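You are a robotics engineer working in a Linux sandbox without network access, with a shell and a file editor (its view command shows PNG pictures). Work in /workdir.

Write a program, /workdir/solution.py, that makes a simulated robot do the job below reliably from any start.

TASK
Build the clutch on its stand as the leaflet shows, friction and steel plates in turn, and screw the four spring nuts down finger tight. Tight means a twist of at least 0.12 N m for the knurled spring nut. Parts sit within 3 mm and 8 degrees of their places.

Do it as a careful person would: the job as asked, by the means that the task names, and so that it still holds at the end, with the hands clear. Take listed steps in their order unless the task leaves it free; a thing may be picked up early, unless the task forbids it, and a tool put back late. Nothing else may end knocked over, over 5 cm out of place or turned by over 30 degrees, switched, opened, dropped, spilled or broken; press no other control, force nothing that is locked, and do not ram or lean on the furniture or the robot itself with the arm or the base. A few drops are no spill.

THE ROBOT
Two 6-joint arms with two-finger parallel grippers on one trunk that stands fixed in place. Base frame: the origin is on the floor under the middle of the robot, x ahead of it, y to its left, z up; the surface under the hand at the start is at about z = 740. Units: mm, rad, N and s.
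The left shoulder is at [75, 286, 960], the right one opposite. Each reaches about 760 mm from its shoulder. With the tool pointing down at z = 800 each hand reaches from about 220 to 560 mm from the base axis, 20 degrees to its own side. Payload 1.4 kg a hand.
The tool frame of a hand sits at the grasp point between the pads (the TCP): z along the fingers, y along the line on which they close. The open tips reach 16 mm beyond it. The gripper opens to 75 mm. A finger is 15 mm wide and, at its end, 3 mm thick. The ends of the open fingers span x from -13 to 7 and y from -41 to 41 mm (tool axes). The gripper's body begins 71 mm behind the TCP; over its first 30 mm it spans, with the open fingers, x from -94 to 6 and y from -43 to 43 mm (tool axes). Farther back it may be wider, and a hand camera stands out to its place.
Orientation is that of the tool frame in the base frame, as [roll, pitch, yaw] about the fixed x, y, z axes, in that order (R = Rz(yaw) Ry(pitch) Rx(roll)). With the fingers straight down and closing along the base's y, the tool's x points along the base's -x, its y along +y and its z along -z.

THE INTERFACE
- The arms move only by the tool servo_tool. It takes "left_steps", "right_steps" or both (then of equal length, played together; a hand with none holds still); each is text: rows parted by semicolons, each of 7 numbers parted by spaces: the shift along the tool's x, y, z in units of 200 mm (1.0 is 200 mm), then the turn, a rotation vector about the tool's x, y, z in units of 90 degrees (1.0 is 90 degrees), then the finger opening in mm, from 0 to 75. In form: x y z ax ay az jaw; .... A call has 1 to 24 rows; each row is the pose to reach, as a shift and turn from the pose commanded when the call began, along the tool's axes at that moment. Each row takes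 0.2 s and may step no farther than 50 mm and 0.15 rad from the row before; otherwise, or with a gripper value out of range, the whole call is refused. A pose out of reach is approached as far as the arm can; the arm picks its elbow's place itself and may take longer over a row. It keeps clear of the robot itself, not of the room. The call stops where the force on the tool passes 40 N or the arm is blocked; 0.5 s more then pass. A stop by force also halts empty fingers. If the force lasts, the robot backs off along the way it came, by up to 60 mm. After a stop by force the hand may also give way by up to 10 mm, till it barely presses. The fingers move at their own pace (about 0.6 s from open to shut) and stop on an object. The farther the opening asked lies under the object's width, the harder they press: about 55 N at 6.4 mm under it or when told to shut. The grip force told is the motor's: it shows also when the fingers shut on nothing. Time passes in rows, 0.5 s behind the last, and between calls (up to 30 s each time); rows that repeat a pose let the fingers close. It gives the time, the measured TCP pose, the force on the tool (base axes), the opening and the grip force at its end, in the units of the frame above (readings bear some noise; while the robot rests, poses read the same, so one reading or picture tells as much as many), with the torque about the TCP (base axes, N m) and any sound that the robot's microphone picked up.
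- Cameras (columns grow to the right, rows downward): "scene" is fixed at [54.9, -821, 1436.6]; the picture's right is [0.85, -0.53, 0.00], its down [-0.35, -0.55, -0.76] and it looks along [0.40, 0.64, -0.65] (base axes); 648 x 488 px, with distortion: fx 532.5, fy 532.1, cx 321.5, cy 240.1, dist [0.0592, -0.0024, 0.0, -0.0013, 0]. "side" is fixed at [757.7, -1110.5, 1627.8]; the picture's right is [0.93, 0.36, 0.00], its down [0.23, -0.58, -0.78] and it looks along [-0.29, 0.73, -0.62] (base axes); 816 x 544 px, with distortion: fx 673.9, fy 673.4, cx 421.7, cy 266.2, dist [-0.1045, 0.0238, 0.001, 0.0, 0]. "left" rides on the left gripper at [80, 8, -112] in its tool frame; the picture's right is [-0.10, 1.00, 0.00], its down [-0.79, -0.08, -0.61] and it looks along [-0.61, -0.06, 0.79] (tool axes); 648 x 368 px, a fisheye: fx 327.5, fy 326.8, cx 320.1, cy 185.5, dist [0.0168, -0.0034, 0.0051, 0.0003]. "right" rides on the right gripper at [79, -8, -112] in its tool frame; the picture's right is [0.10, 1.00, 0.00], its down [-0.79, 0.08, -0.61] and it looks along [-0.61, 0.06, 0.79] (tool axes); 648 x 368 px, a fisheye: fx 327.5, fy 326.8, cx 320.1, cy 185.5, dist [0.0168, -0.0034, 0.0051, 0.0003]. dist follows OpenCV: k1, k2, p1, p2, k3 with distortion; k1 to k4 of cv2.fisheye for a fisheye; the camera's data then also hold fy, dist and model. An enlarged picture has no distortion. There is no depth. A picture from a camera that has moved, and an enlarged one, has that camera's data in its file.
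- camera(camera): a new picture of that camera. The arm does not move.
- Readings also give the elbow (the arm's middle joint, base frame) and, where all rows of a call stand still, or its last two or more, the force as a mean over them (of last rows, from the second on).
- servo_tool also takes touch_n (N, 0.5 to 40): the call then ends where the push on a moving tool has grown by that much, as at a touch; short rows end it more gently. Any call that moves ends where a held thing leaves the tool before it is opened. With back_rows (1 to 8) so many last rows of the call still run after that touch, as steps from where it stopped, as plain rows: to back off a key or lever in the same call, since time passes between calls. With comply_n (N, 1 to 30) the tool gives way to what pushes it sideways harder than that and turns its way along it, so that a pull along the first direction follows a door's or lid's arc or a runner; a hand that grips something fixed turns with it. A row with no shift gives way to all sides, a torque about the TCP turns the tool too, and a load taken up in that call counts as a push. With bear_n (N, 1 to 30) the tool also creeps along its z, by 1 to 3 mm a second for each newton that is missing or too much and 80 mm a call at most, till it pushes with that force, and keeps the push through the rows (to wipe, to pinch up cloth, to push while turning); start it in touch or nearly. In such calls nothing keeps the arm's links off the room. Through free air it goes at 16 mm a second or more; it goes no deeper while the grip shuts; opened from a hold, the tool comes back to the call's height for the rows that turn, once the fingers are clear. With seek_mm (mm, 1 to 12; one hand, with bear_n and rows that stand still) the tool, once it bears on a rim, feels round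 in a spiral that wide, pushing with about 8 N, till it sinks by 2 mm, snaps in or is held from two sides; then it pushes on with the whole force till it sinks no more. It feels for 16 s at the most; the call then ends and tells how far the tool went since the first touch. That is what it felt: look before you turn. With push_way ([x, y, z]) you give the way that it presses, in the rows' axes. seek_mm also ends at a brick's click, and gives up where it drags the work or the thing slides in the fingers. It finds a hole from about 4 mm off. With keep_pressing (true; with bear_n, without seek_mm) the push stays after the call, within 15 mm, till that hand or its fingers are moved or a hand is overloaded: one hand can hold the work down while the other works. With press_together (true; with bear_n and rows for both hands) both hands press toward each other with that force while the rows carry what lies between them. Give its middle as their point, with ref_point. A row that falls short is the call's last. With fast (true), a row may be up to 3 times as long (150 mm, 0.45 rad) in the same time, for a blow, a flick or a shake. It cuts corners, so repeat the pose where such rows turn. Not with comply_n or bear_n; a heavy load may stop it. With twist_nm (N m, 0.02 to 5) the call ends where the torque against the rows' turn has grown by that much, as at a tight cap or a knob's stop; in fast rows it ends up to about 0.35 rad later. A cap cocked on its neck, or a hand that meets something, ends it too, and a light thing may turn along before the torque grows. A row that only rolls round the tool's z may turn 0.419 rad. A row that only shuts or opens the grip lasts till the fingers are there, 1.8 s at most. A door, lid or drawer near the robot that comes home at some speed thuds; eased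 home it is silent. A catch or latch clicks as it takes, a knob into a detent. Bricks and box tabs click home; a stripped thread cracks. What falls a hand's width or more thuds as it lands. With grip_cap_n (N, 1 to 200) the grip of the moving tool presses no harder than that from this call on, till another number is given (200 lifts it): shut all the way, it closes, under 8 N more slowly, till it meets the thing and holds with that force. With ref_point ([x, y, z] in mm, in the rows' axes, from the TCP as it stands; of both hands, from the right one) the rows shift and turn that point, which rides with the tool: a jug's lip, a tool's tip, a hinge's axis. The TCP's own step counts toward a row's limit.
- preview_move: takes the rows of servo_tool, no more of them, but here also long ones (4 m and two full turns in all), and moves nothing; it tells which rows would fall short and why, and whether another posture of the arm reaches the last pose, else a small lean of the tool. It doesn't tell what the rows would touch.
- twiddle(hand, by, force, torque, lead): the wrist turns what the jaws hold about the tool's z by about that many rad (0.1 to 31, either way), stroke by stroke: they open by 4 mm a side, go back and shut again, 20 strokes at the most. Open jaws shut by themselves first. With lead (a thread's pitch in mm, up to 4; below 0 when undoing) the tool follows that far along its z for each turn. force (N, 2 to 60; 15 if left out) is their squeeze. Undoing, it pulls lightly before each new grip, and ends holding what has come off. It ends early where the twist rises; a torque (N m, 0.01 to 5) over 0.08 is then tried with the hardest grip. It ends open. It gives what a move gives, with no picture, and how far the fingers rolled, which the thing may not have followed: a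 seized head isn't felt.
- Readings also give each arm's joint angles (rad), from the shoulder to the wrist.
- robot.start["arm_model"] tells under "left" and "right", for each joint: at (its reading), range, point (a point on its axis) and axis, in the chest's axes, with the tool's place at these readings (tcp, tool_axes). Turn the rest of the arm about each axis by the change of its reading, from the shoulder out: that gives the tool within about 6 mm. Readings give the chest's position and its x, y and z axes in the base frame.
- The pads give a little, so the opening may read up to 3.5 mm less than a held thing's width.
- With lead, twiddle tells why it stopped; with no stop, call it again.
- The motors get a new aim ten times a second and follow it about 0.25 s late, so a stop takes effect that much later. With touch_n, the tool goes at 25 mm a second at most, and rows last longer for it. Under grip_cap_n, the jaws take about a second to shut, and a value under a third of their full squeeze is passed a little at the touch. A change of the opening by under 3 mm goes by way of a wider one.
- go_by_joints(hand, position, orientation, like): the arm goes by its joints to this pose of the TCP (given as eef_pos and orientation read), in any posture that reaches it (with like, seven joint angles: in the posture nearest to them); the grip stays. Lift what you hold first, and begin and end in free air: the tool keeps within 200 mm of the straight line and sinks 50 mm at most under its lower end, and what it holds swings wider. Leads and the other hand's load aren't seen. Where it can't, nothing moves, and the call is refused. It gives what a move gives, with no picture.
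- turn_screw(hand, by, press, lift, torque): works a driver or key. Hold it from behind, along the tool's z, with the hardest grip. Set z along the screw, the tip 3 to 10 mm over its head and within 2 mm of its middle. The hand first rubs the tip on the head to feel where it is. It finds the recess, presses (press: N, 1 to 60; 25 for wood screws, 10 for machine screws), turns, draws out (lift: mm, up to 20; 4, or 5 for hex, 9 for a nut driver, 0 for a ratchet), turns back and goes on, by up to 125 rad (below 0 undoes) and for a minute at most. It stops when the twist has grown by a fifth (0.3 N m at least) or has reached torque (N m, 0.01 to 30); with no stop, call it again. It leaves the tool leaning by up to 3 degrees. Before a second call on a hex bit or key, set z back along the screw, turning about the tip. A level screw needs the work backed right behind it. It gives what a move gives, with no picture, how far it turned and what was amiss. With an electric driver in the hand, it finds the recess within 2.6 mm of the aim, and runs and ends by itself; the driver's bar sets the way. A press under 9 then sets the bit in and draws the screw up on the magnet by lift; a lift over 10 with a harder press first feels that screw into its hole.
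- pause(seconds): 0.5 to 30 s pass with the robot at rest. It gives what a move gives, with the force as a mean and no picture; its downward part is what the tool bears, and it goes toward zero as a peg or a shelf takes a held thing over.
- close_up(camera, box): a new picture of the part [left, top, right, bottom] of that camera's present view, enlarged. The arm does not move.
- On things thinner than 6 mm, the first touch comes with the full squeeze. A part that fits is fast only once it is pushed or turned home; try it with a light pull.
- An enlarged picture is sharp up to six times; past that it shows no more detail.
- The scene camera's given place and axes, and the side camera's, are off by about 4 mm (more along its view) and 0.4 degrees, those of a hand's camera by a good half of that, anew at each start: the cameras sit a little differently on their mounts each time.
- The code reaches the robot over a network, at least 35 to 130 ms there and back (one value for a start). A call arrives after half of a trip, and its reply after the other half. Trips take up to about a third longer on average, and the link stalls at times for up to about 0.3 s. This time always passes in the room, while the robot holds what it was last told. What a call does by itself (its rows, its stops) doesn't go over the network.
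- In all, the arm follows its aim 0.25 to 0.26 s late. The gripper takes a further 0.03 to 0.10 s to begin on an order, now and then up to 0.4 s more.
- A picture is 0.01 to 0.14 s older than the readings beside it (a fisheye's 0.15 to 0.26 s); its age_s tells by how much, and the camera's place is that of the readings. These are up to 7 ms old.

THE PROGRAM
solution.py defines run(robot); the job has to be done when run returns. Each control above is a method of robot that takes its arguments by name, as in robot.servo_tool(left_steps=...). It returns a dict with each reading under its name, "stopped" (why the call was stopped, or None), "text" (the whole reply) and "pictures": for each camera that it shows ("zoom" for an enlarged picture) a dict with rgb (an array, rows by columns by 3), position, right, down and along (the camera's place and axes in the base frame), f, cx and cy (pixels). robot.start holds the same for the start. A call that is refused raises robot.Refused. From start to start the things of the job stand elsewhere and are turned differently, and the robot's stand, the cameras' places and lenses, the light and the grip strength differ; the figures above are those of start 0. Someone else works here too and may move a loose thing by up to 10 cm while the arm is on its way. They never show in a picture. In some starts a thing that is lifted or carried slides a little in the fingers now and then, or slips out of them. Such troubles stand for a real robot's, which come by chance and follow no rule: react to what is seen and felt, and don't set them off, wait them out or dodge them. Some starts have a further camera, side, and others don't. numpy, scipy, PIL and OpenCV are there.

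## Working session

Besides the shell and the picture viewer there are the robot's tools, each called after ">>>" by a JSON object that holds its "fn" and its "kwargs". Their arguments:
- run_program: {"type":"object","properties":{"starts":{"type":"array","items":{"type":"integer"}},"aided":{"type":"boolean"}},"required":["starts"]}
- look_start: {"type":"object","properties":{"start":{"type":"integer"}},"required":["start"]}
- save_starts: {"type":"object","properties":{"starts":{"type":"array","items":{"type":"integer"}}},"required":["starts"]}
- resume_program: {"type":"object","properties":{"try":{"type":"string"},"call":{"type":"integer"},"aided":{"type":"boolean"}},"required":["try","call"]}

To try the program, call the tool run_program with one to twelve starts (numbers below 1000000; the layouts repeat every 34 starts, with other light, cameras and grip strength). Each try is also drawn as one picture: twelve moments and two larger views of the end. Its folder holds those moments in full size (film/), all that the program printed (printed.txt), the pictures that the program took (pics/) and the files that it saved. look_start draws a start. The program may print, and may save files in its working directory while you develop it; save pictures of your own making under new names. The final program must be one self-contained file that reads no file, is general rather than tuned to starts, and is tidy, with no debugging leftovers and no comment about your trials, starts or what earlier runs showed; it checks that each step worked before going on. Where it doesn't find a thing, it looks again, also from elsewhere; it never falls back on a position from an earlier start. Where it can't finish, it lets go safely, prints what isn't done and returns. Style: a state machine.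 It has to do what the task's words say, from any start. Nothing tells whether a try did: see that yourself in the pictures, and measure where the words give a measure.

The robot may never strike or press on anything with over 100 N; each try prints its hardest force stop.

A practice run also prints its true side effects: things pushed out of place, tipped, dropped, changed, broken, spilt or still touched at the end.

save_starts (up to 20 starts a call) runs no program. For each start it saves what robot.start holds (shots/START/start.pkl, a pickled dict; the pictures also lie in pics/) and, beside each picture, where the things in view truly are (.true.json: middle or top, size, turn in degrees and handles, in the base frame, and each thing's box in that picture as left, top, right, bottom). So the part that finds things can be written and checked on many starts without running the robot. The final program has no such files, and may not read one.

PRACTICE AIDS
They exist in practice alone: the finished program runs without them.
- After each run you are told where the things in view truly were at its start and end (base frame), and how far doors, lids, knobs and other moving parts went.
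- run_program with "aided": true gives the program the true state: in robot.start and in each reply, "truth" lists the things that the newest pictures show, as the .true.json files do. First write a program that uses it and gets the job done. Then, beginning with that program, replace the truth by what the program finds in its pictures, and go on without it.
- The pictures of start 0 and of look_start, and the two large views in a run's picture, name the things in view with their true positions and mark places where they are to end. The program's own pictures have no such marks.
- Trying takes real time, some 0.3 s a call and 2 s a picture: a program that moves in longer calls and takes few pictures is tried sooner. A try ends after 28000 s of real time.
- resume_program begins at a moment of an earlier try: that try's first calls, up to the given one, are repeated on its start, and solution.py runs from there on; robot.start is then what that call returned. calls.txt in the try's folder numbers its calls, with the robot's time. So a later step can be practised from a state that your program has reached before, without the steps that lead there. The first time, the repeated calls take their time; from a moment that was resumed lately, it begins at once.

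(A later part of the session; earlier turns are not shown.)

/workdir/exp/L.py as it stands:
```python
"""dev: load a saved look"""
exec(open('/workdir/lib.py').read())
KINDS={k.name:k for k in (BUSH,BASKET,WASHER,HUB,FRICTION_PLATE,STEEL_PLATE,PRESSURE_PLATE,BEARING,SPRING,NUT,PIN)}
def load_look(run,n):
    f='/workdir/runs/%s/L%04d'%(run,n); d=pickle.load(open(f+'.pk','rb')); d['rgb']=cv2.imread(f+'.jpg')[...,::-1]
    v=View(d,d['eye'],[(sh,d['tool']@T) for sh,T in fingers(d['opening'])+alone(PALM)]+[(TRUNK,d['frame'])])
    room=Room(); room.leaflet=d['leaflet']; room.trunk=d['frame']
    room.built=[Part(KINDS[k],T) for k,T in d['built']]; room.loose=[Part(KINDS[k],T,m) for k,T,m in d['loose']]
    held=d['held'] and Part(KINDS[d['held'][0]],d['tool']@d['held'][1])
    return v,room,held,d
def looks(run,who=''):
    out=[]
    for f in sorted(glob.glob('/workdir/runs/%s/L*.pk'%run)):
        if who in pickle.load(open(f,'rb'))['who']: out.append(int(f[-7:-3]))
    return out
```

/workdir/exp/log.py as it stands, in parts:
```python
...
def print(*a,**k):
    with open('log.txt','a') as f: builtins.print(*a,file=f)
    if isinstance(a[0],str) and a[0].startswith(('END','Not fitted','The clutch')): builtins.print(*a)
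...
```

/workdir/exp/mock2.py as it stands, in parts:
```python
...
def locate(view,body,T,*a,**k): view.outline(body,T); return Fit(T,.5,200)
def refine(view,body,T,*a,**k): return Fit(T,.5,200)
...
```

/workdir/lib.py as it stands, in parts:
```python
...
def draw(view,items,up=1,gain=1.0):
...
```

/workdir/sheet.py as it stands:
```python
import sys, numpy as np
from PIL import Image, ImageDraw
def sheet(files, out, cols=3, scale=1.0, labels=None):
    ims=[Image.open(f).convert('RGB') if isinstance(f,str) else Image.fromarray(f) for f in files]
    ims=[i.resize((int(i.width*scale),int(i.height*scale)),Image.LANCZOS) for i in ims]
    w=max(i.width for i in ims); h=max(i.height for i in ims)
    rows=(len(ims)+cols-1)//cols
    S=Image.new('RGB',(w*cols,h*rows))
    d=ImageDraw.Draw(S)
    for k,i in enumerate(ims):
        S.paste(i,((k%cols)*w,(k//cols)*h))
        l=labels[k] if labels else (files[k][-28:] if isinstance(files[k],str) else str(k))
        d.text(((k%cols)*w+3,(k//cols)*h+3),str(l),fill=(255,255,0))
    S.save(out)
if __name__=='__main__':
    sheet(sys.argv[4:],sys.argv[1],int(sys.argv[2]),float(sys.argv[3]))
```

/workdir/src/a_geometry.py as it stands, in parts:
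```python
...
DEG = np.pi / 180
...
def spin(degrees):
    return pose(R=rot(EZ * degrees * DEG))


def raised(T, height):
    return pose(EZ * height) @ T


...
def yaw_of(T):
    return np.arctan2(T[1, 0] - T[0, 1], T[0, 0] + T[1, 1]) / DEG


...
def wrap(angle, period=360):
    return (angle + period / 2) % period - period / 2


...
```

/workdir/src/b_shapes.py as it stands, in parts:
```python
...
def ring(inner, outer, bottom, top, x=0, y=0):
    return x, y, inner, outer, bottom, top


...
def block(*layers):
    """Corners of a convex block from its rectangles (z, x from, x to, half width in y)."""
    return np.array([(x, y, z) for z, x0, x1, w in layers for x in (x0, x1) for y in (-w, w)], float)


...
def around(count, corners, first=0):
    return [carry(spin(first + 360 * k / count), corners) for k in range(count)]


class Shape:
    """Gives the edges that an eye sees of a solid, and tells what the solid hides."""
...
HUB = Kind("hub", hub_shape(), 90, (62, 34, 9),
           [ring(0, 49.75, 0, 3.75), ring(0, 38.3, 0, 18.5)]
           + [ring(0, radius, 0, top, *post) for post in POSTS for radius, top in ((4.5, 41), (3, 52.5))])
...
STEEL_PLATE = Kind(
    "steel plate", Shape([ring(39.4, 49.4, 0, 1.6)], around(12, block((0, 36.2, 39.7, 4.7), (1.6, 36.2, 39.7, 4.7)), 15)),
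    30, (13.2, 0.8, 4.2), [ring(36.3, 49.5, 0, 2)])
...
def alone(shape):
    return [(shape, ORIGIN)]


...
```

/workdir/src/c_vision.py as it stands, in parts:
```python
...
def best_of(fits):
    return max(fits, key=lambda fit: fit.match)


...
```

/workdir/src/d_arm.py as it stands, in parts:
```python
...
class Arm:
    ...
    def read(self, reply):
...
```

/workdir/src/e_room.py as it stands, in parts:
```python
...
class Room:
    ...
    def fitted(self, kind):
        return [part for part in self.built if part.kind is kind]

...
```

```bash
cd /workdir; ./lg 036_start13 222 250 150; echo; ./lg 036_start20 160 226 150 | grep -v "^ L.*line_up"; echo;  ./lg 036_start1 212 276 150 | grep -v "^ L.*line_up"
```

```text
 L223 line_up<enter m=0.36 n=426 [-0.1 0.2 0.7 0. 0.1 0. ] held [0.7 -0.4 41.4] TRUE [1. -1. 41.8] y-90 t0
 lined up [0. 0. 39.] [0.7 -0.4 2.4 -0.3 -0.3 0. ]
 sink left 0.7 [-1.1 1. -1.8]
 L225 enter<fit m=0.33 n=537 [-0.2 0.3 -0.7 -0.1 -0.1 -0. ] held [-0.4 0.4 34.3] TRUE [0. 0. 34.8] y-90 t1
 sink left 5.2 [-3.6 2.5 4.8]
 L233 line_up<enter m=0.35 n=429 [-0.3 -1. 0.5 0.1 -0. -0.1] held [1.6 0.1 40.3] TRUE [2. 0. 40.8] y-90 t0
 L235 line_up<enter m=0.36 n=423 [-0.1 -0.1 -0.2 0. -0. -0.1] held [1.8 -1.8 43.3] TRUE [2. -2. 43.8] y-90 t0
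 lined up [0.9 -0.9 39. ] [0.9 -0.8 4.3 -0.4 -0.4 0. ]
 sink left 0.9 [-1.2 1.1 -0.4]
 L237 enter<fit m=0.33 n=530 [-0.3 0.2 -0.2 -0.1 -0.1 -0. ] held [-0.3 0.5 34. ] TRUE [0. 0. 34.8] y-90 t1
 sink left 4.8 [-3.7 3.3 5.1]
 let go at [1.4 -0.4 27. ] tilt 0 [-1.6 1.6 1.3]
[242] t381 w523 #3 CHECK
 L244 see_site<check m=0.27 n=1660 [-0. 0.8 0.7 0.2 0.1 -0.1]
 mate basket [array([0. , -0. , -0.2])] [array([0.3, -0.2, -14.8])] TRUE [0. 0. 9.5] y-105 t0
 L244 placed m=0.30 n=689 [0. 0.1 3.8 1.9 1.8 0. ] TRUE [1. -1. 22.8] y-90 t6
 L246 see_site<check m=0.24 n=1627 [-1. 0.8 1.4 0. 0.2 -0. ]
 mate basket [array([-0., -0., 0.])] [array([0.2, -0.2, -14.8])] TRUE [0. 0. 9.5] y-105 t0
 L246 placed m=0.20 n=705 [-1.6 0.1 4.9 1.5 0.8 -0.1] TRUE [1. -1. 22.8] y-90 t6
 L248 see_site<check m=0.26 n=1619 [-0.1 -0.1 1.8 -0. -0.2 -0. ]
 mate basket [array([0. , -0. , -0.1])] [array([0.2, -0.2, -14.9])] TRUE [0. 0. 9.5] y-105 t0
 L248 placed m=0.28 n=718 [-0.2 -0.3 3.7 1.1 2.8 0. ] TRUE [1. -1. 22.8] y-90 t6
Check: the hub is not seated
[248] t392 w542 #3 RECOVER
[248] t392 w542 #3 PICK left hub[1. -1. 49.] t3 y0 m1.00 r27 yaw -45 tilt 30 w62 TRUE [1. -1. 22.8] y-90 t6

 L160 hold [0.2 0.2 0. -0.7 0.4 0. ] tilt 0.5 open 30.4 sq 45 TRUE [-186. 112. 37.] y-91 t0
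[160] t270 w342 #2 FIT
 L163 hold [-0.1 -0. 0.1 -0.1 -0. -0. ] tilt 0.3 open 30.4 sq 45 TRUE [-3. 0. 56.] y-123 t0
 L164 see_site<fit m=0.33 n=1317 [0.9 -0.7 1.4 0. -0.2 -0.1] held [-2.2 -0.4 55.5] TRUE [-3. 0. 56.] y-123 t0
 mate basket [array([0. , -0. , -0.3])] [array([-0. , -0. , -30.4])] TRUE [1. 0. 9.5] y-120 t0
 lined up [0. 0. 39.] [0.6 -0.6 1.4 -0.1 -0.3 0.1]
 sink left 1.5 [-2. -0.6 0.7]
 L170 enter<fit m=0.30 n=1140 [-0.1 0.4 -1.8 0.1 0. 0. ] held [0.4 -0.6 36.3] TRUE [0. -1. 34.] y-123 t0
 lined up [1.3 -0.1 39. ] [0.5 0.7 2.5 0. -0.3 -0. ]
 sink left 4.0 [-3. -1.3 1.8]
 L178 enter<fit m=0.31 n=1142 [-0.5 0.3 -0.5 0. 0. 0. ] held [1.3 0.4 37.5] TRUE [1. 0. 38.] y-123 t0
 lined up [-1.3 0.1 39. ] [1.2 1.1 2.5 0.1 -0.4 0.1]
 sink left 4.1 [-1.7 -0.2 1. ]
 L186 enter<fit m=0.32 n=1136 [-0.3 0.6 -0.9 0.1 0. -0. ] held [-0.1 1. 38.1] TRUE [-1. 1. 38.] y-123 t0
 lined up [0.1 1.3 39. ] [0.4 -0. 2.1 0.1 -0.5 0.1]
 sink left 3.8 [-2.1 -0.5 1.9]
 L194 enter<fit m=0.31 n=1165 [-0.3 -0.1 -1.1 0. -0. -0. ] held [-0. 1. 38.] TRUE [-1. 1. 38.] y-123 t0
 lined up [-0.1 -1.3 39. ] [0.1 0.1 4. 0. -0.1 -0.1]
 sink left 3.8 [-1.5 -0.7 0.4]
 L203 enter<fit m=0.30 n=1143 [-0.2 0.2 -0.7 0.1 0. 0. ] held [0.6 -0.9 37.5] TRUE [0. -1. 37.] y-123 t0
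 lined up [2.4 -0.1 39. ] [0.8 -0.8 3.9 0.2 -0.4 -0.1]
 sink left 4.3 [-2.1 0.6 2. ]
 L215 enter<fit m=0.30 n=1202 [-0.4 -0.4 -1. -0. 0. -0. ] held [2.5 -0.6 38.3] TRUE [2. -1. 39.] y-124 t0
 lined up [-2.4 0.1 39. ] [0.2 -0.8 2.8 0. -0.4 -0.1]
 sink left 3.2 [-0.3 0.9 -0.1]
 L222 enter<fit m=0.31 n=1114 [-0.4 0.2 -0.7 0.1 0. 0. ] held [-0. -0.1 37. ] TRUE [-1. 0. 37.] y-124 t0
Fit: the thrust washer does not go in
[224] t357 w482 #2 RECOVER
[226] t360 w487 #2 STAGE
 let go at [-73.4 120.9 -9.2] tilt 15 [0. -0.4 0.2]

 L212 hold [-0.4 -0.5 0.5 -0.2 0.1 -0. ] tilt 3.6 open 30.7 sq 50 TRUE [-198. 105. -5.] y-90 t4
[212] t352 w446 #2 FIT
 L215 hold [-0.1 -0.1 0.1 -0. -0. -0. ] tilt 0.5 open 30.6 sq 50 TRUE [-2. -3. 54.] y-115 t0
 L216 see_site<fit m=0.29 n=1386 [-9.1 0.6 0.9 0.2 -0.2 0. ] held [7.5 -0.9 54.2] TRUE [-2. -3. 54.] y-115 t0
 mate basket [array([-0.1, 0.1, 1.2])] [array([-0. , 0.1, -44.1])] TRUE [-8. -2. 9.5] y-134 t0
 lined up [0. 0. 39.] [1.6 0.9 3.6 0.2 -0.4 0.1]
 sink left 2.8 [-0.1 0.4 1.4]
 L222 enter<fit m=0.32 n=1209 [0.5 -0.2 -1.1 -0.1 0. -0. ] held [0.8 0.3 36.9] TRUE [-9. -2. 37.] y-115 t0
 lined up [1.2 0.4 39. ] [-0.3 0.2 2.6 0.2 -0.2 0. ]
 sink left 3.5 [-0.7 0.5 0.7]
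 L230 enter<fit m=0.32 n=1208 [-0.1 -0. -1.2 0. 0. -0. ] held [0.6 0.2 37.6] TRUE [-9. -2. 37.] y-115 t0
 lined up [-1.2 -0.4 39. ] [1. -0.1 1.7 0. -0.3 -0. ]
 sink left 3.9 [1.1 0. 0.5]
 L237 enter<fit m=0.32 n=1219 [0.1 0.2 -0.9 0. -0. 0. ] held [0.2 -0.3 37.9] TRUE [-9. -2. 38.] y-115 t0
 lined up [-0.4 1.2 39. ] [1.5 -0.3 3.3 0.2 -0.4 -0.2]
 sink left 3.3 [-2.9 -1.6 0.6]
 L245 enter<fit m=0.32 n=1268 [-0.6 0.3 -1.6 0.1 0. 0. ] held [0.3 0.4 38. ] TRUE [-9. -2. 38.] y-115 t0
 lined up [0.4 -1.2 39. ] [1.2 0.7 5.4 0.1 -0.3 0.1]
 sink left 1.7 [0.6 1.3 0.9]
 L257 enter<fit m=0.32 n=1198 [0. -0.2 -1.1 -0. -0. -0. ] held [1. -0.7 35.8] TRUE [-8. -3. 36.] y-115 t0
 lined up [2.3 0.8 39. ] [1.7 -0.2 3.3 0.3 -0.6 -0.1]
 sink left 3.8 [-5.1 -2.2 2.1]
 L264 enter<fit m=0.32 n=1307 [-0.3 -0.5 -1.8 -0.1 0.1 -0. ] held [3.1 0.1 38.5] TRUE [-6. -2. 39.] y-115 t0
 lined up [-2.3 -0.8 39. ] [0.7 0.3 2.6 0.2 -0.3 0.2]
 sink left 4.0 [-1. -1.1 0.4]
 L272 enter<fit m=0.32 n=1283 [-1.3 0.1 -1.7 0.1 0.1 0. ] held [-1.2 -0.2 38.7] TRUE [-11. -2. 39.] y-115 t0
Fit: the thrust washer does not go in
[274] t440 w631 #2 RECOVER
[276] t444 w634 #2 STAGE
 let go at [-60.3 -134.6 -11.3] tilt 15 [1.1 -0.2 -0.3]
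```

```bash
cd /workdir; for r in 0 1 2 5 7 13 20 29; do echo "== $r"; awk '/#[0-4] FIT/{printf "%s ", $4} /lined up/{l++} /line_up/{n++} /let go/{printf "n%d l%d z%s | ", n,l,$0~/\]/?gensub(/.*[ \[]([-0-9.]+) *\] tilt ([0-9]+).*/,"\\1 t\\2",1):""; n=0;l=0} /#5 /{exit}' runs/036_start$r/log.txt 2>/dev/null || echo noawk; echo; done
```

```text
== 0
#0 n11 l1 z10.4 t0 | #1 n19 l1 z-10.9 t1 | #1 n5 l1 z13.6 t0 | #2 n2 l1 z33.3 t1 | #3 n2 l1 z23.4 t0 | #4 n2 l1 z43.5 t0 | 
== 1
#0 n8 l2 z-15.1 t0 | #0 n1 l1 z14.2 t0 | #1 n1 l1 z13.8 t0 | #2 n9 l7 z-11.3 t15 | #2 n1 l1 z33.4 t0 | #3 n2 l1 z26.7 t0 | #4 n2 l1 z41.8 t0 | 
== 2
#0 n3 l1 z12.3 t0 | n0 l0 z-14.9 t7 | #1 n1 l1 z11.9 t0 | #2 n1 l1 z34.6 t0 | #3 n2 l1 z26.4 t0 | #4 n4 l1 z41.4 t0 | 
== 5
#0 n4 l1 z11.7 t0 | #1 n3 l1 z14.3 t0 | #2 n3 l3 z34.3 t1 | #3 n2 l1 z23. t0 | #4 n1 l1 z42.2 t0 | 
== 7
#0 n4 l1 z10.3 t0 | #1 n1 l1 z12.5 t0 | #2 n1 l1 z34.4 t0 | #3 n2 l2 z26.8 t0 | #4 n1 l1 z40. t0 | 
== 13
n0 l0 z-1.9 t90 | n0 l0 z-10.9 t25 | #0 n1 l1 z11.7 t0 | #1 n1 l1 z11.4 t0 | #2 n2 l1 z33.7 t0 | #3 n4 l2 z27. t0 | #3 n1 l1 z19.8 t0 | #4 n1 l1 z46. t0 | 
== 20
n0 l0 z3.1 t165 | #0 n1 l1 z11.6 t0 | #1 n4 l3 z14.3 t0 | #2 n10 l7 z-9.2 t15 | #2 n2 l1 z32.3 t0 | #3 n2 l1 z23.7 t0 | #4 n1 l1 z43.4 t0 | 
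== 29
#0 n1 l1 z11.6 t0 | #1 n5 l1 z14.5 t0 | #2 n1 l1 z34.6 t0 | #3 n8 l4 z25.6 t1 | 
```

```bash
cd /workdir; cat lib.py | head -60; ./lg 036_start5 236 256 150; python3 - <<'E'
exec(open('exp/L.py').read())
print(looks('036_start5','check'))
E
```

```text
"""dev: exec the source modules into one namespace, plus drawing helpers"""
import glob as _g
for _f in sorted(_g.glob('/workdir/src/[a-z]_*.py')): exec(compile(open(_f).read(),_f,'exec'))
import pickle,sys,time,json,glob,os
from sheet import sheet
np.set_printoptions(precision=2,suppress=True,linewidth=200)
def draw(view,items,up=1,gain=1.0):
    im=np.clip(view.rgb*gain,0,255).astype(np.uint8)
    if up!=1: im=cv2.resize(im,None,fx=up,fy=up,interpolation=cv2.INTER_CUBIC)
    for body,T in items:
        P,px,n=view.outline(body,T)
        if not len(P): continue
        off,st=view.nearest_edges(px,n,2)
        for u,o,s in zip(px,off,st):
            c=(0,255,0) if s>0 and abs(o)<1.0 else (255,0,255)
            x,y=np.round((u+0.5)*up-0.5).astype(int); im[y:y+1+(up>1),x:x+1+(up>1)]=c
    return im
def one(shape): return [(shape,np.eye(4))]
def tune(build,params,data,doubt=[20,20,20,5,5,5],steps=(1.0,0.5,0.25),fixed=(),others=None):
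    """data: list of [view,T]; coordinate search of the dimensions"""
    def total(p,keep=False):
        try: b=one(build(**p)); s=0
        except Exception: return 0
        for x in data:
            f=refine([x[0]],b,x[1],x[1],doubt,(3,2)); s+=f.match
            if keep: x[1]=f.T
        return s/len(data)
    best=total(params,True)
    for st in steps:
        for k in params:
            if k in fixed: continue
            for sg in (1,-1):
                moved=False
                for _ in range(4):
                    p=dict(params); p[k]+=sg*st; s=total(p)
                    if s>best+1e-4: params=p; best=s; moved=True
                    else: break
                if moved: break
            best=total(params,True)
    print('%.3f'%best,{k:round(v,2) for k,v in params.items()},flush=True)
    return params
def pk(run,n):
    f=glob.glob(f'/workdir/runs/{run:03d}_*/{n:03d}_*.pk')[0]; d=pickle.load(open(f,'rb'))
    d['view']=View(d,d['eye'],[(sh,d['tool']@T) for sh,T in fingers(d['opening'])+alone(PALM)]); d['name']=f.split('/')[-1][4:-3]; return d
def show(T): return step_to(np.eye(4),T)/[1,1,1,DEG,DEG,DEG]
 L237 hold [-0.2 -0.4 -0.1 0. -0.1 0.5] tilt 0.3 open 12.2 sq 52 TRUE [-145. -359. 35.] y-90 t0
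[237] t374 w486 #5 FIT
 L240 hold [-0.1 0. 0. -0.3 -0. -0. ] tilt 0.5 open 12.2 sq 52 TRUE [0. -1. 86.] y14 t1
 L241 see_site<fit m=0.32 n=1638 [0.8 -0.2 1.5 -0. -0.2 -0. ] held [-0.7 -0.9 85.8] TRUE [0. -1. 86.] y14 t1
 mate basket [array([-0.1, -0.1, -0. ])] [array([0. , -0.2, 0. ])] TRUE [1. 0. 9.5] y-90 t0
 mate hub [array([0. , 0.1, -0. ])] [array([-0., -0., 90.])] TRUE [0. -1. 19.8] y0 t0
 L245 line_up<fit m=0.32 n=1158 [-0.3 -0. 0.1 -0.1 -0.1 0. ] held [-0.8 -0.4 45.3] TRUE [0. -1. 45.] y14 t0
 lined up [-0. -0. 45.5] [-0.7 -0.4 -0.2 -0.1 0.2 0.2]
 let go at [-0.8 -0.4 45.3] tilt 0 [0.4 0.5 -0.3]
[247] t394 w520 #5 CHECK
 L249 see_site<check m=0.23 n=2122 [1. -1.3 1. 0. 0.1 -0. ]
 mate basket [array([-0. , -0.1, -0.1])] [array([0. , -0.3, -0. ])] TRUE [1. 0. 9.5] y-90 t0
 L249 placed m=0.37 n=595 [-1.2 -0.6 11.6 2.1 -1.3 0.6] TRUE [-1. -1. 37.] y16 t2
 L251 see_site<check m=0.22 n=2141 [-0.8 -0.5 1.4 -0.3 0.3 0. ]
 mate basket [array([0.1, -0. , 0.3])] [array([0.1, -0.3, 0.2])] TRUE [1. 0. 9.5] y-90 t0
 L251 placed m=0.35 n=575 [-1.1 -0.5 11.2 2.2 -1.6 0.9] TRUE [-1. -1. 37.] y16 t2
 L253 see_site<check m=0.25 n=2186 [1.2 -0.5 1. 0.4 -0. -0. ]
 mate basket [array([0. , 0. , -0.3])] [array([0.1, -0.3, -0. ])] TRUE [1. 0. 9.5] y-90 t0
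 L253 placed m=0.38 n=585 [-1.2 -0.6 11.8 2. -1.2 0.4] TRUE [-1. -1. 37.] y16 t2
Check: the steel plate is not seated
[253] t404 w539 #5 RECOVER
Choose: no steel plate is seen within reach
[253] t404 w540 #5 SURVEY
Choose: no steel plate is seen within reach
[255] t407 w547 #5 SURVEY
[81, 117, 163, 196, 223, 249, 251, 253]
```

```bash
cd /workdir; cat sheet.py; python3 - <<'E'
exec(open('exp/L.py').read())
ims=[]
v,room,held,d=load_look('036_start5',223)
print(v.size)
ims.append(draw(v,[],gain=1.2)); ims.append(draw(v,[(alone(HUB.shape),room.fitted(HUB)[0].T)],gain=1.2))
v,room,held,d=load_look('036_start5',249)
ims.append(draw(v,[],gain=1.2))
p=[q for q in room.loose if q.on_stand][0]
ims.append(draw(v,[(alone(STEEL_PLATE.shape),raised(p.T,11.5))],gain=1.2))
im=np.vstack([np.hstack(ims[:2]),np.hstack(ims[2:])]); cv2.imwrite('v/a.png',im[...,::-1]); print(im.shape)
E
```

```text
import sys, numpy as np
from PIL import Image, ImageDraw
def sheet(files, out, cols=3, scale=1.0, labels=None):
    ims=[Image.open(f).convert('RGB') if isinstance(f,str) else Image.fromarray(f) for f in files]
    ims=[i.resize((int(i.width*scale),int(i.height*scale)),Image.LANCZOS) for i in ims]
    w=max(i.width for i in ims); h=max(i.height for i in ims)
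    rows=(len(ims)+cols-1)//cols
    S=Image.new('RGB',(w*cols,h*rows))
    d=ImageDraw.Draw(S)
    for k,i in enumerate(ims):
        S.paste(i,((k%cols)*w,(k//cols)*h))
        l=labels[k] if labels else (files[k][-28:] if isinstance(files[k],str) else str(k))
        d.text(((k%cols)*w+3,(k//cols)*h+3),str(l),fill=(255,255,0))
    S.save(out)
if __name__=='__main__':
    sheet(sys.argv[4:],sys.argv[1],int(sys.argv[2]),float(sys.argv[3]))
[648 648]
(1296, 1296, 3)
```

View /workdir/v/a.png

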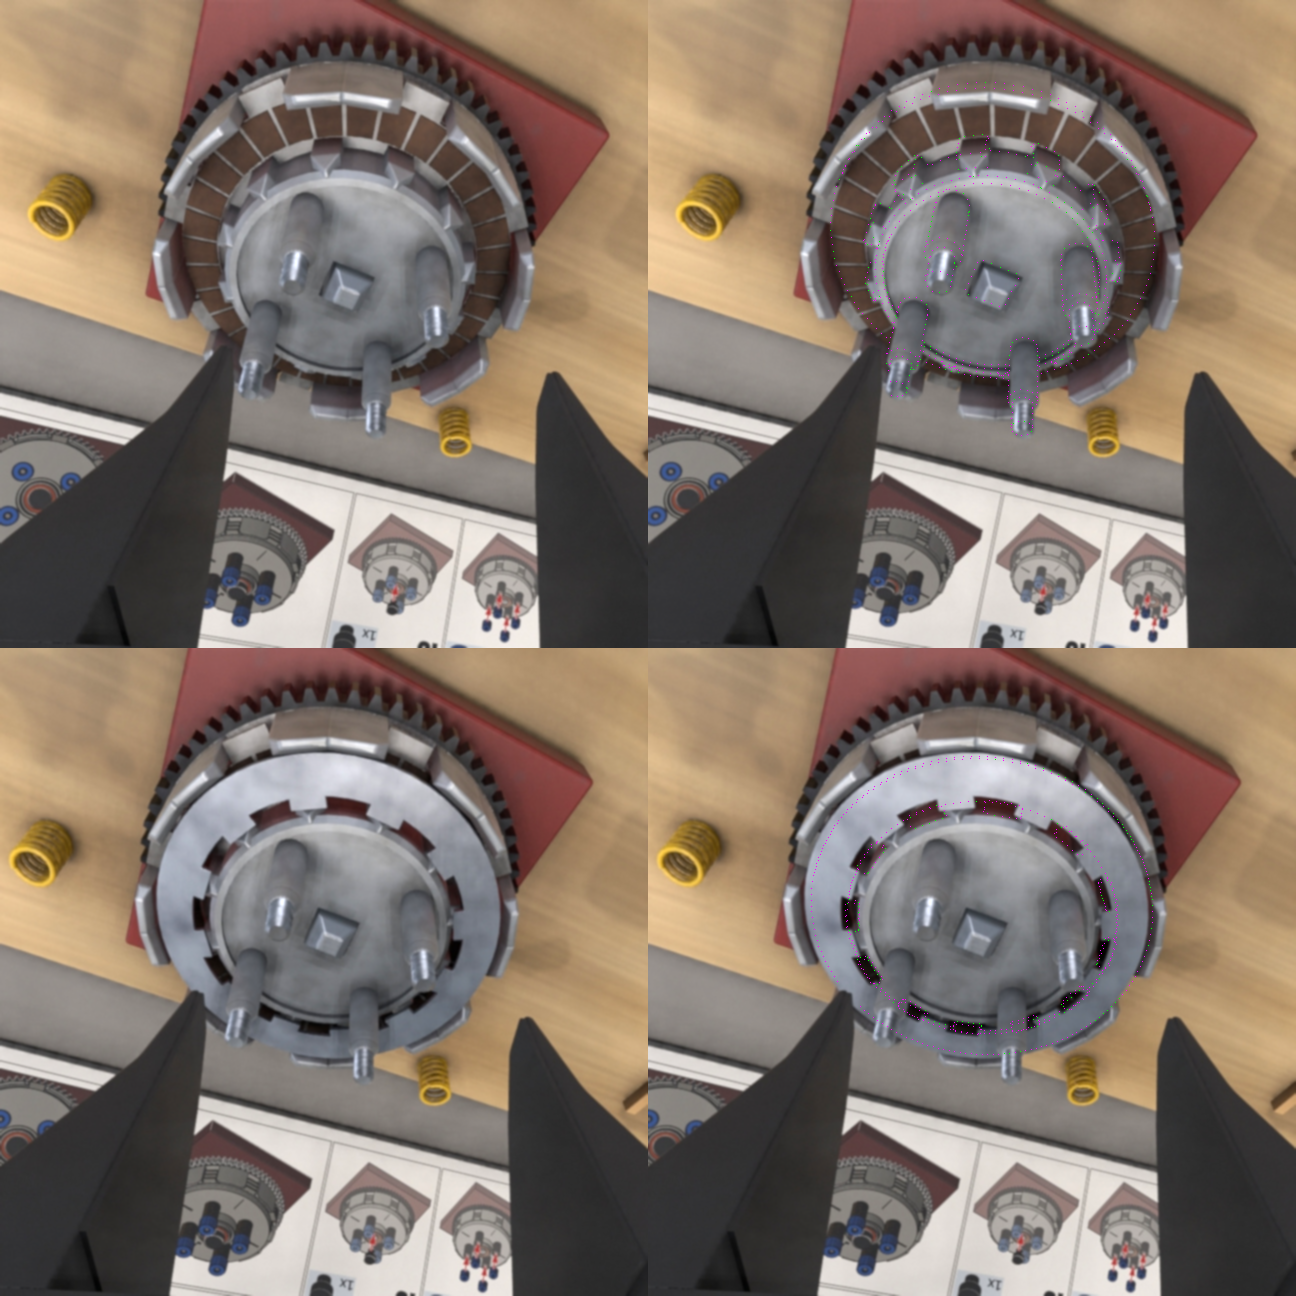

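```bash
cd /workdir; python3 - <<'E'
exec(open('exp/L.py').read())
for run,n in (('036_start5',223),('036_start5',196),('036_start2',looks('036_start2','check')[3]),('036_start7',looks('036_start7','check')[3])):
    v,room,held,d=load_look(run,n)
    hub=[p for p in room.built+room.loose if p.kind is HUB][0]
    f=locate(v,alone(HUB.shape),hub.T,[3,3,3,1,1,3],6)
    out=[]
    for a in range(0,30,3):
        sh=Shape([ring(0,34,3.75,18.5)],around(12, block((3.75, 33, 38.3, 3.75), (14.75, 33, 38.3, 3.75), (18.5, 33, 35, 0.3)),a),spacing=1)
        out.append(refine(v,alone(sh),f.T,f.T,[.3,.3,.3,.1,.1,.1],(2,2)).match)
    print(run,n,round(f.match,2),np.array(out))
v,room,held,d=load_look('036_start5',223)
f=locate(v,alone(HUB.shape),room.fitted(HUB)[0].T,[3,3,3,1,1,3],6)
im=draw(v,[(alone(HUB.shape),f.T)],up=2,gain=1.3)[200:900,350:1050]
cv2.imwrite('v/a.png',im[...,::-1])
E
```

```text
036_start5 223 0.3 [0.29 0.19 0.17 0.17 0.17 0.15 0.18 0.17 0.17 0.19]
036_start5 196 0.33 [0.26 0.16 0.14 0.14 0.14 0.13 0.15 0.15 0.15 0.16]
036_start2 208 0.33 [0.25 0.14 0.12 0.12 0.14 0.12 0.14 0.14 0.14 0.15]
036_start7 184 0.27 [0.2  0.11 0.1  0.09 0.1  0.08 0.11 0.1  0.1  0.12]
```

View /workdir/v/a.png

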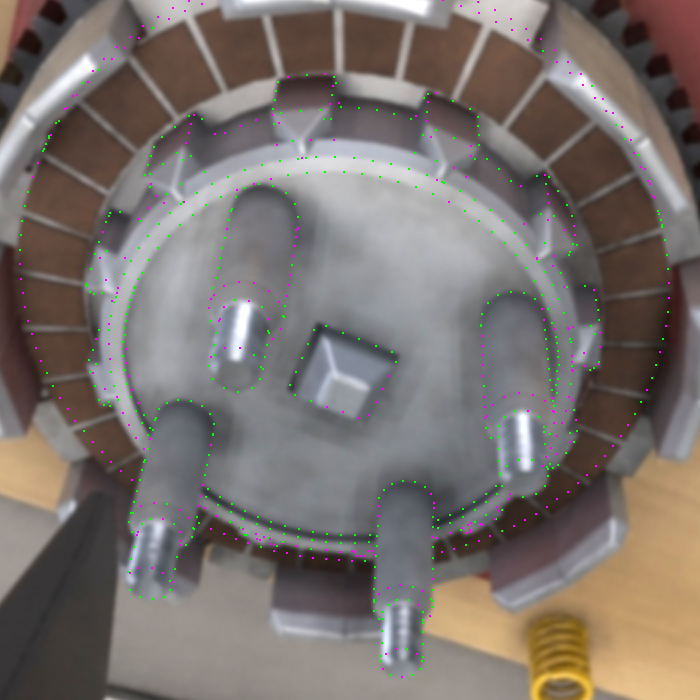

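```bash
cd /workdir; python3 - <<'E'
exec(open('exp/L.py').read())
ims=[]
for n in (249,237,240):
    v,room,held,d=load_look('036_start5',n)
    T=held.T if held else raised([q for q in room.loose if q.on_stand][0].T,11.5)
    fs=[locate(v,alone(STEEL_PLATE.shape),T@spin(a),[3,3,3,3,3,2],6) for a in (0,15)]
    print(n,[(round(f.match,2),round(yaw_of(f.T),1)) for f in fs])
    ims.append(draw(v,[(alone(STEEL_PLATE.shape),fs[0].T)],up=2,gain=1.3))
cv2.imwrite('v/a.png',np.hstack([ims[0][150:850,250:1050],ims[1][150:850,250:1050]])[...,::-1])
E
```

```text
249 [(0.35, np.float64(120.6)), (0.41, np.float64(135.3))]
237 [(0.33, np.float64(15.9)), (0.41, np.float64(30.2))]
240 [(0.28, np.float64(119.9)), (0.33, np.float64(134.2))]
```

View /workdir/v/a.png

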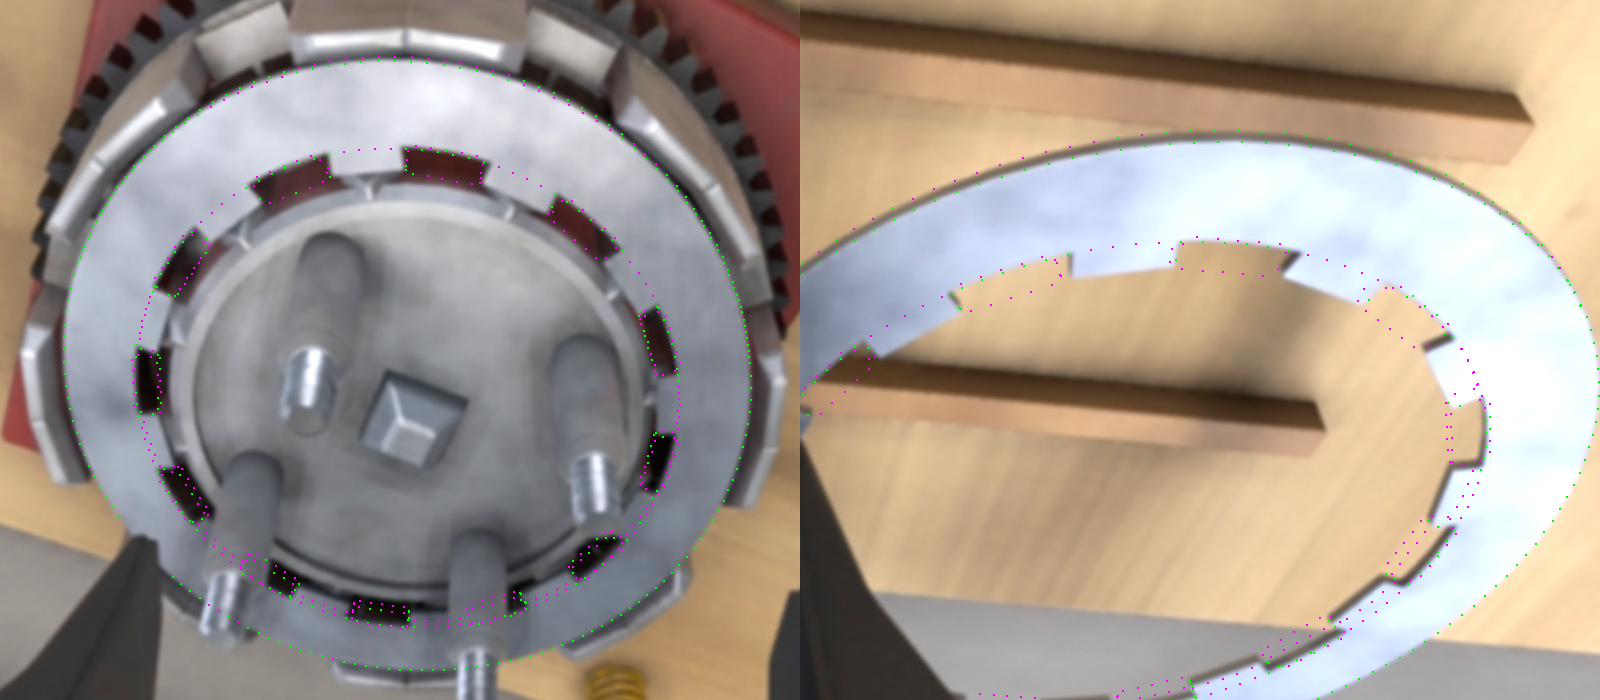

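```bash
cd /workdir; python3 - <<'E'
exec(open('exp/L.py').read())
def mk(w=4.7,tip=36.2,root=39.4,out=49.4,w2=4.7):
    sh=Shape([ring(root,out,0,1.6)],around(12,np.array([(x,s*y,z) for x,y in ((tip,w),(root+.3,w2)) for s in(-1,1) for z in (0,1.6)]),15))
    x,y=sh.creases[:,:2].T
    sh.creases=sh.creases[(abs(np.hypot(x,y)-root-.2)>0.45)|(abs(wrap(np.arctan2(y,x)/DEG,30))<15-w2/39.4/DEG)]
    return sh
data=[]
for run in ('036_start5','036_start0','036_start2','036_start7'):
    for n in looks(run,'see_hold'):
        v,room,held,d=load_look(run,n)
        if held.kind is STEEL_PLATE:
            fs=[locate(v,alone(mk()),held.T@spin(a),[3,3,3,3,3,2],6) for a in (0,15)]
            print(run,n,[round(f.match,2) for f in fs]); data.append((v,best_of(fs).T))
p=dict(w=4.7,tip=36.2,root=39.4,out=49.4,w2=4.7)
def tot(p):
    sh=mk(**p); return np.mean([refine(v,alone(sh),T,T,[2,2,.5,2,2,2],(3,2)).match for v,T in data])
b=tot(p)
for st in (.3,.15):
  for k in p:
    for sg in (1,-1):
        for _ in range(3):
            q=dict(p); q[k]+=sg*st; s=tot(q)
            if s>b: b,p=s,q
            else: break
  print(b,p)
E
```

```text
036_start5 237 [0.3, 0.5]
036_start5 240 [0.27, 0.4]
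036_start0 327 [0.35, 0.57]
036_start0 330 [0.29, 0.43]
036_start2 262 [0.36, 0.57]
036_start2 265 [0.27, 0.42]
036_start7 230 [0.32, 0.47]
036_start7 233 [0.25, 0.35]
0.4859567499743566 {'w': 4.4, 'tip': 36.5, 'root': 39.4, 'out': 49.4, 'w2': 5.0}
0.49571536563518676 {'w': 4.4, 'tip': 36.35, 'root': 39.4, 'out': 49.25, 'w2': 5.0}
```

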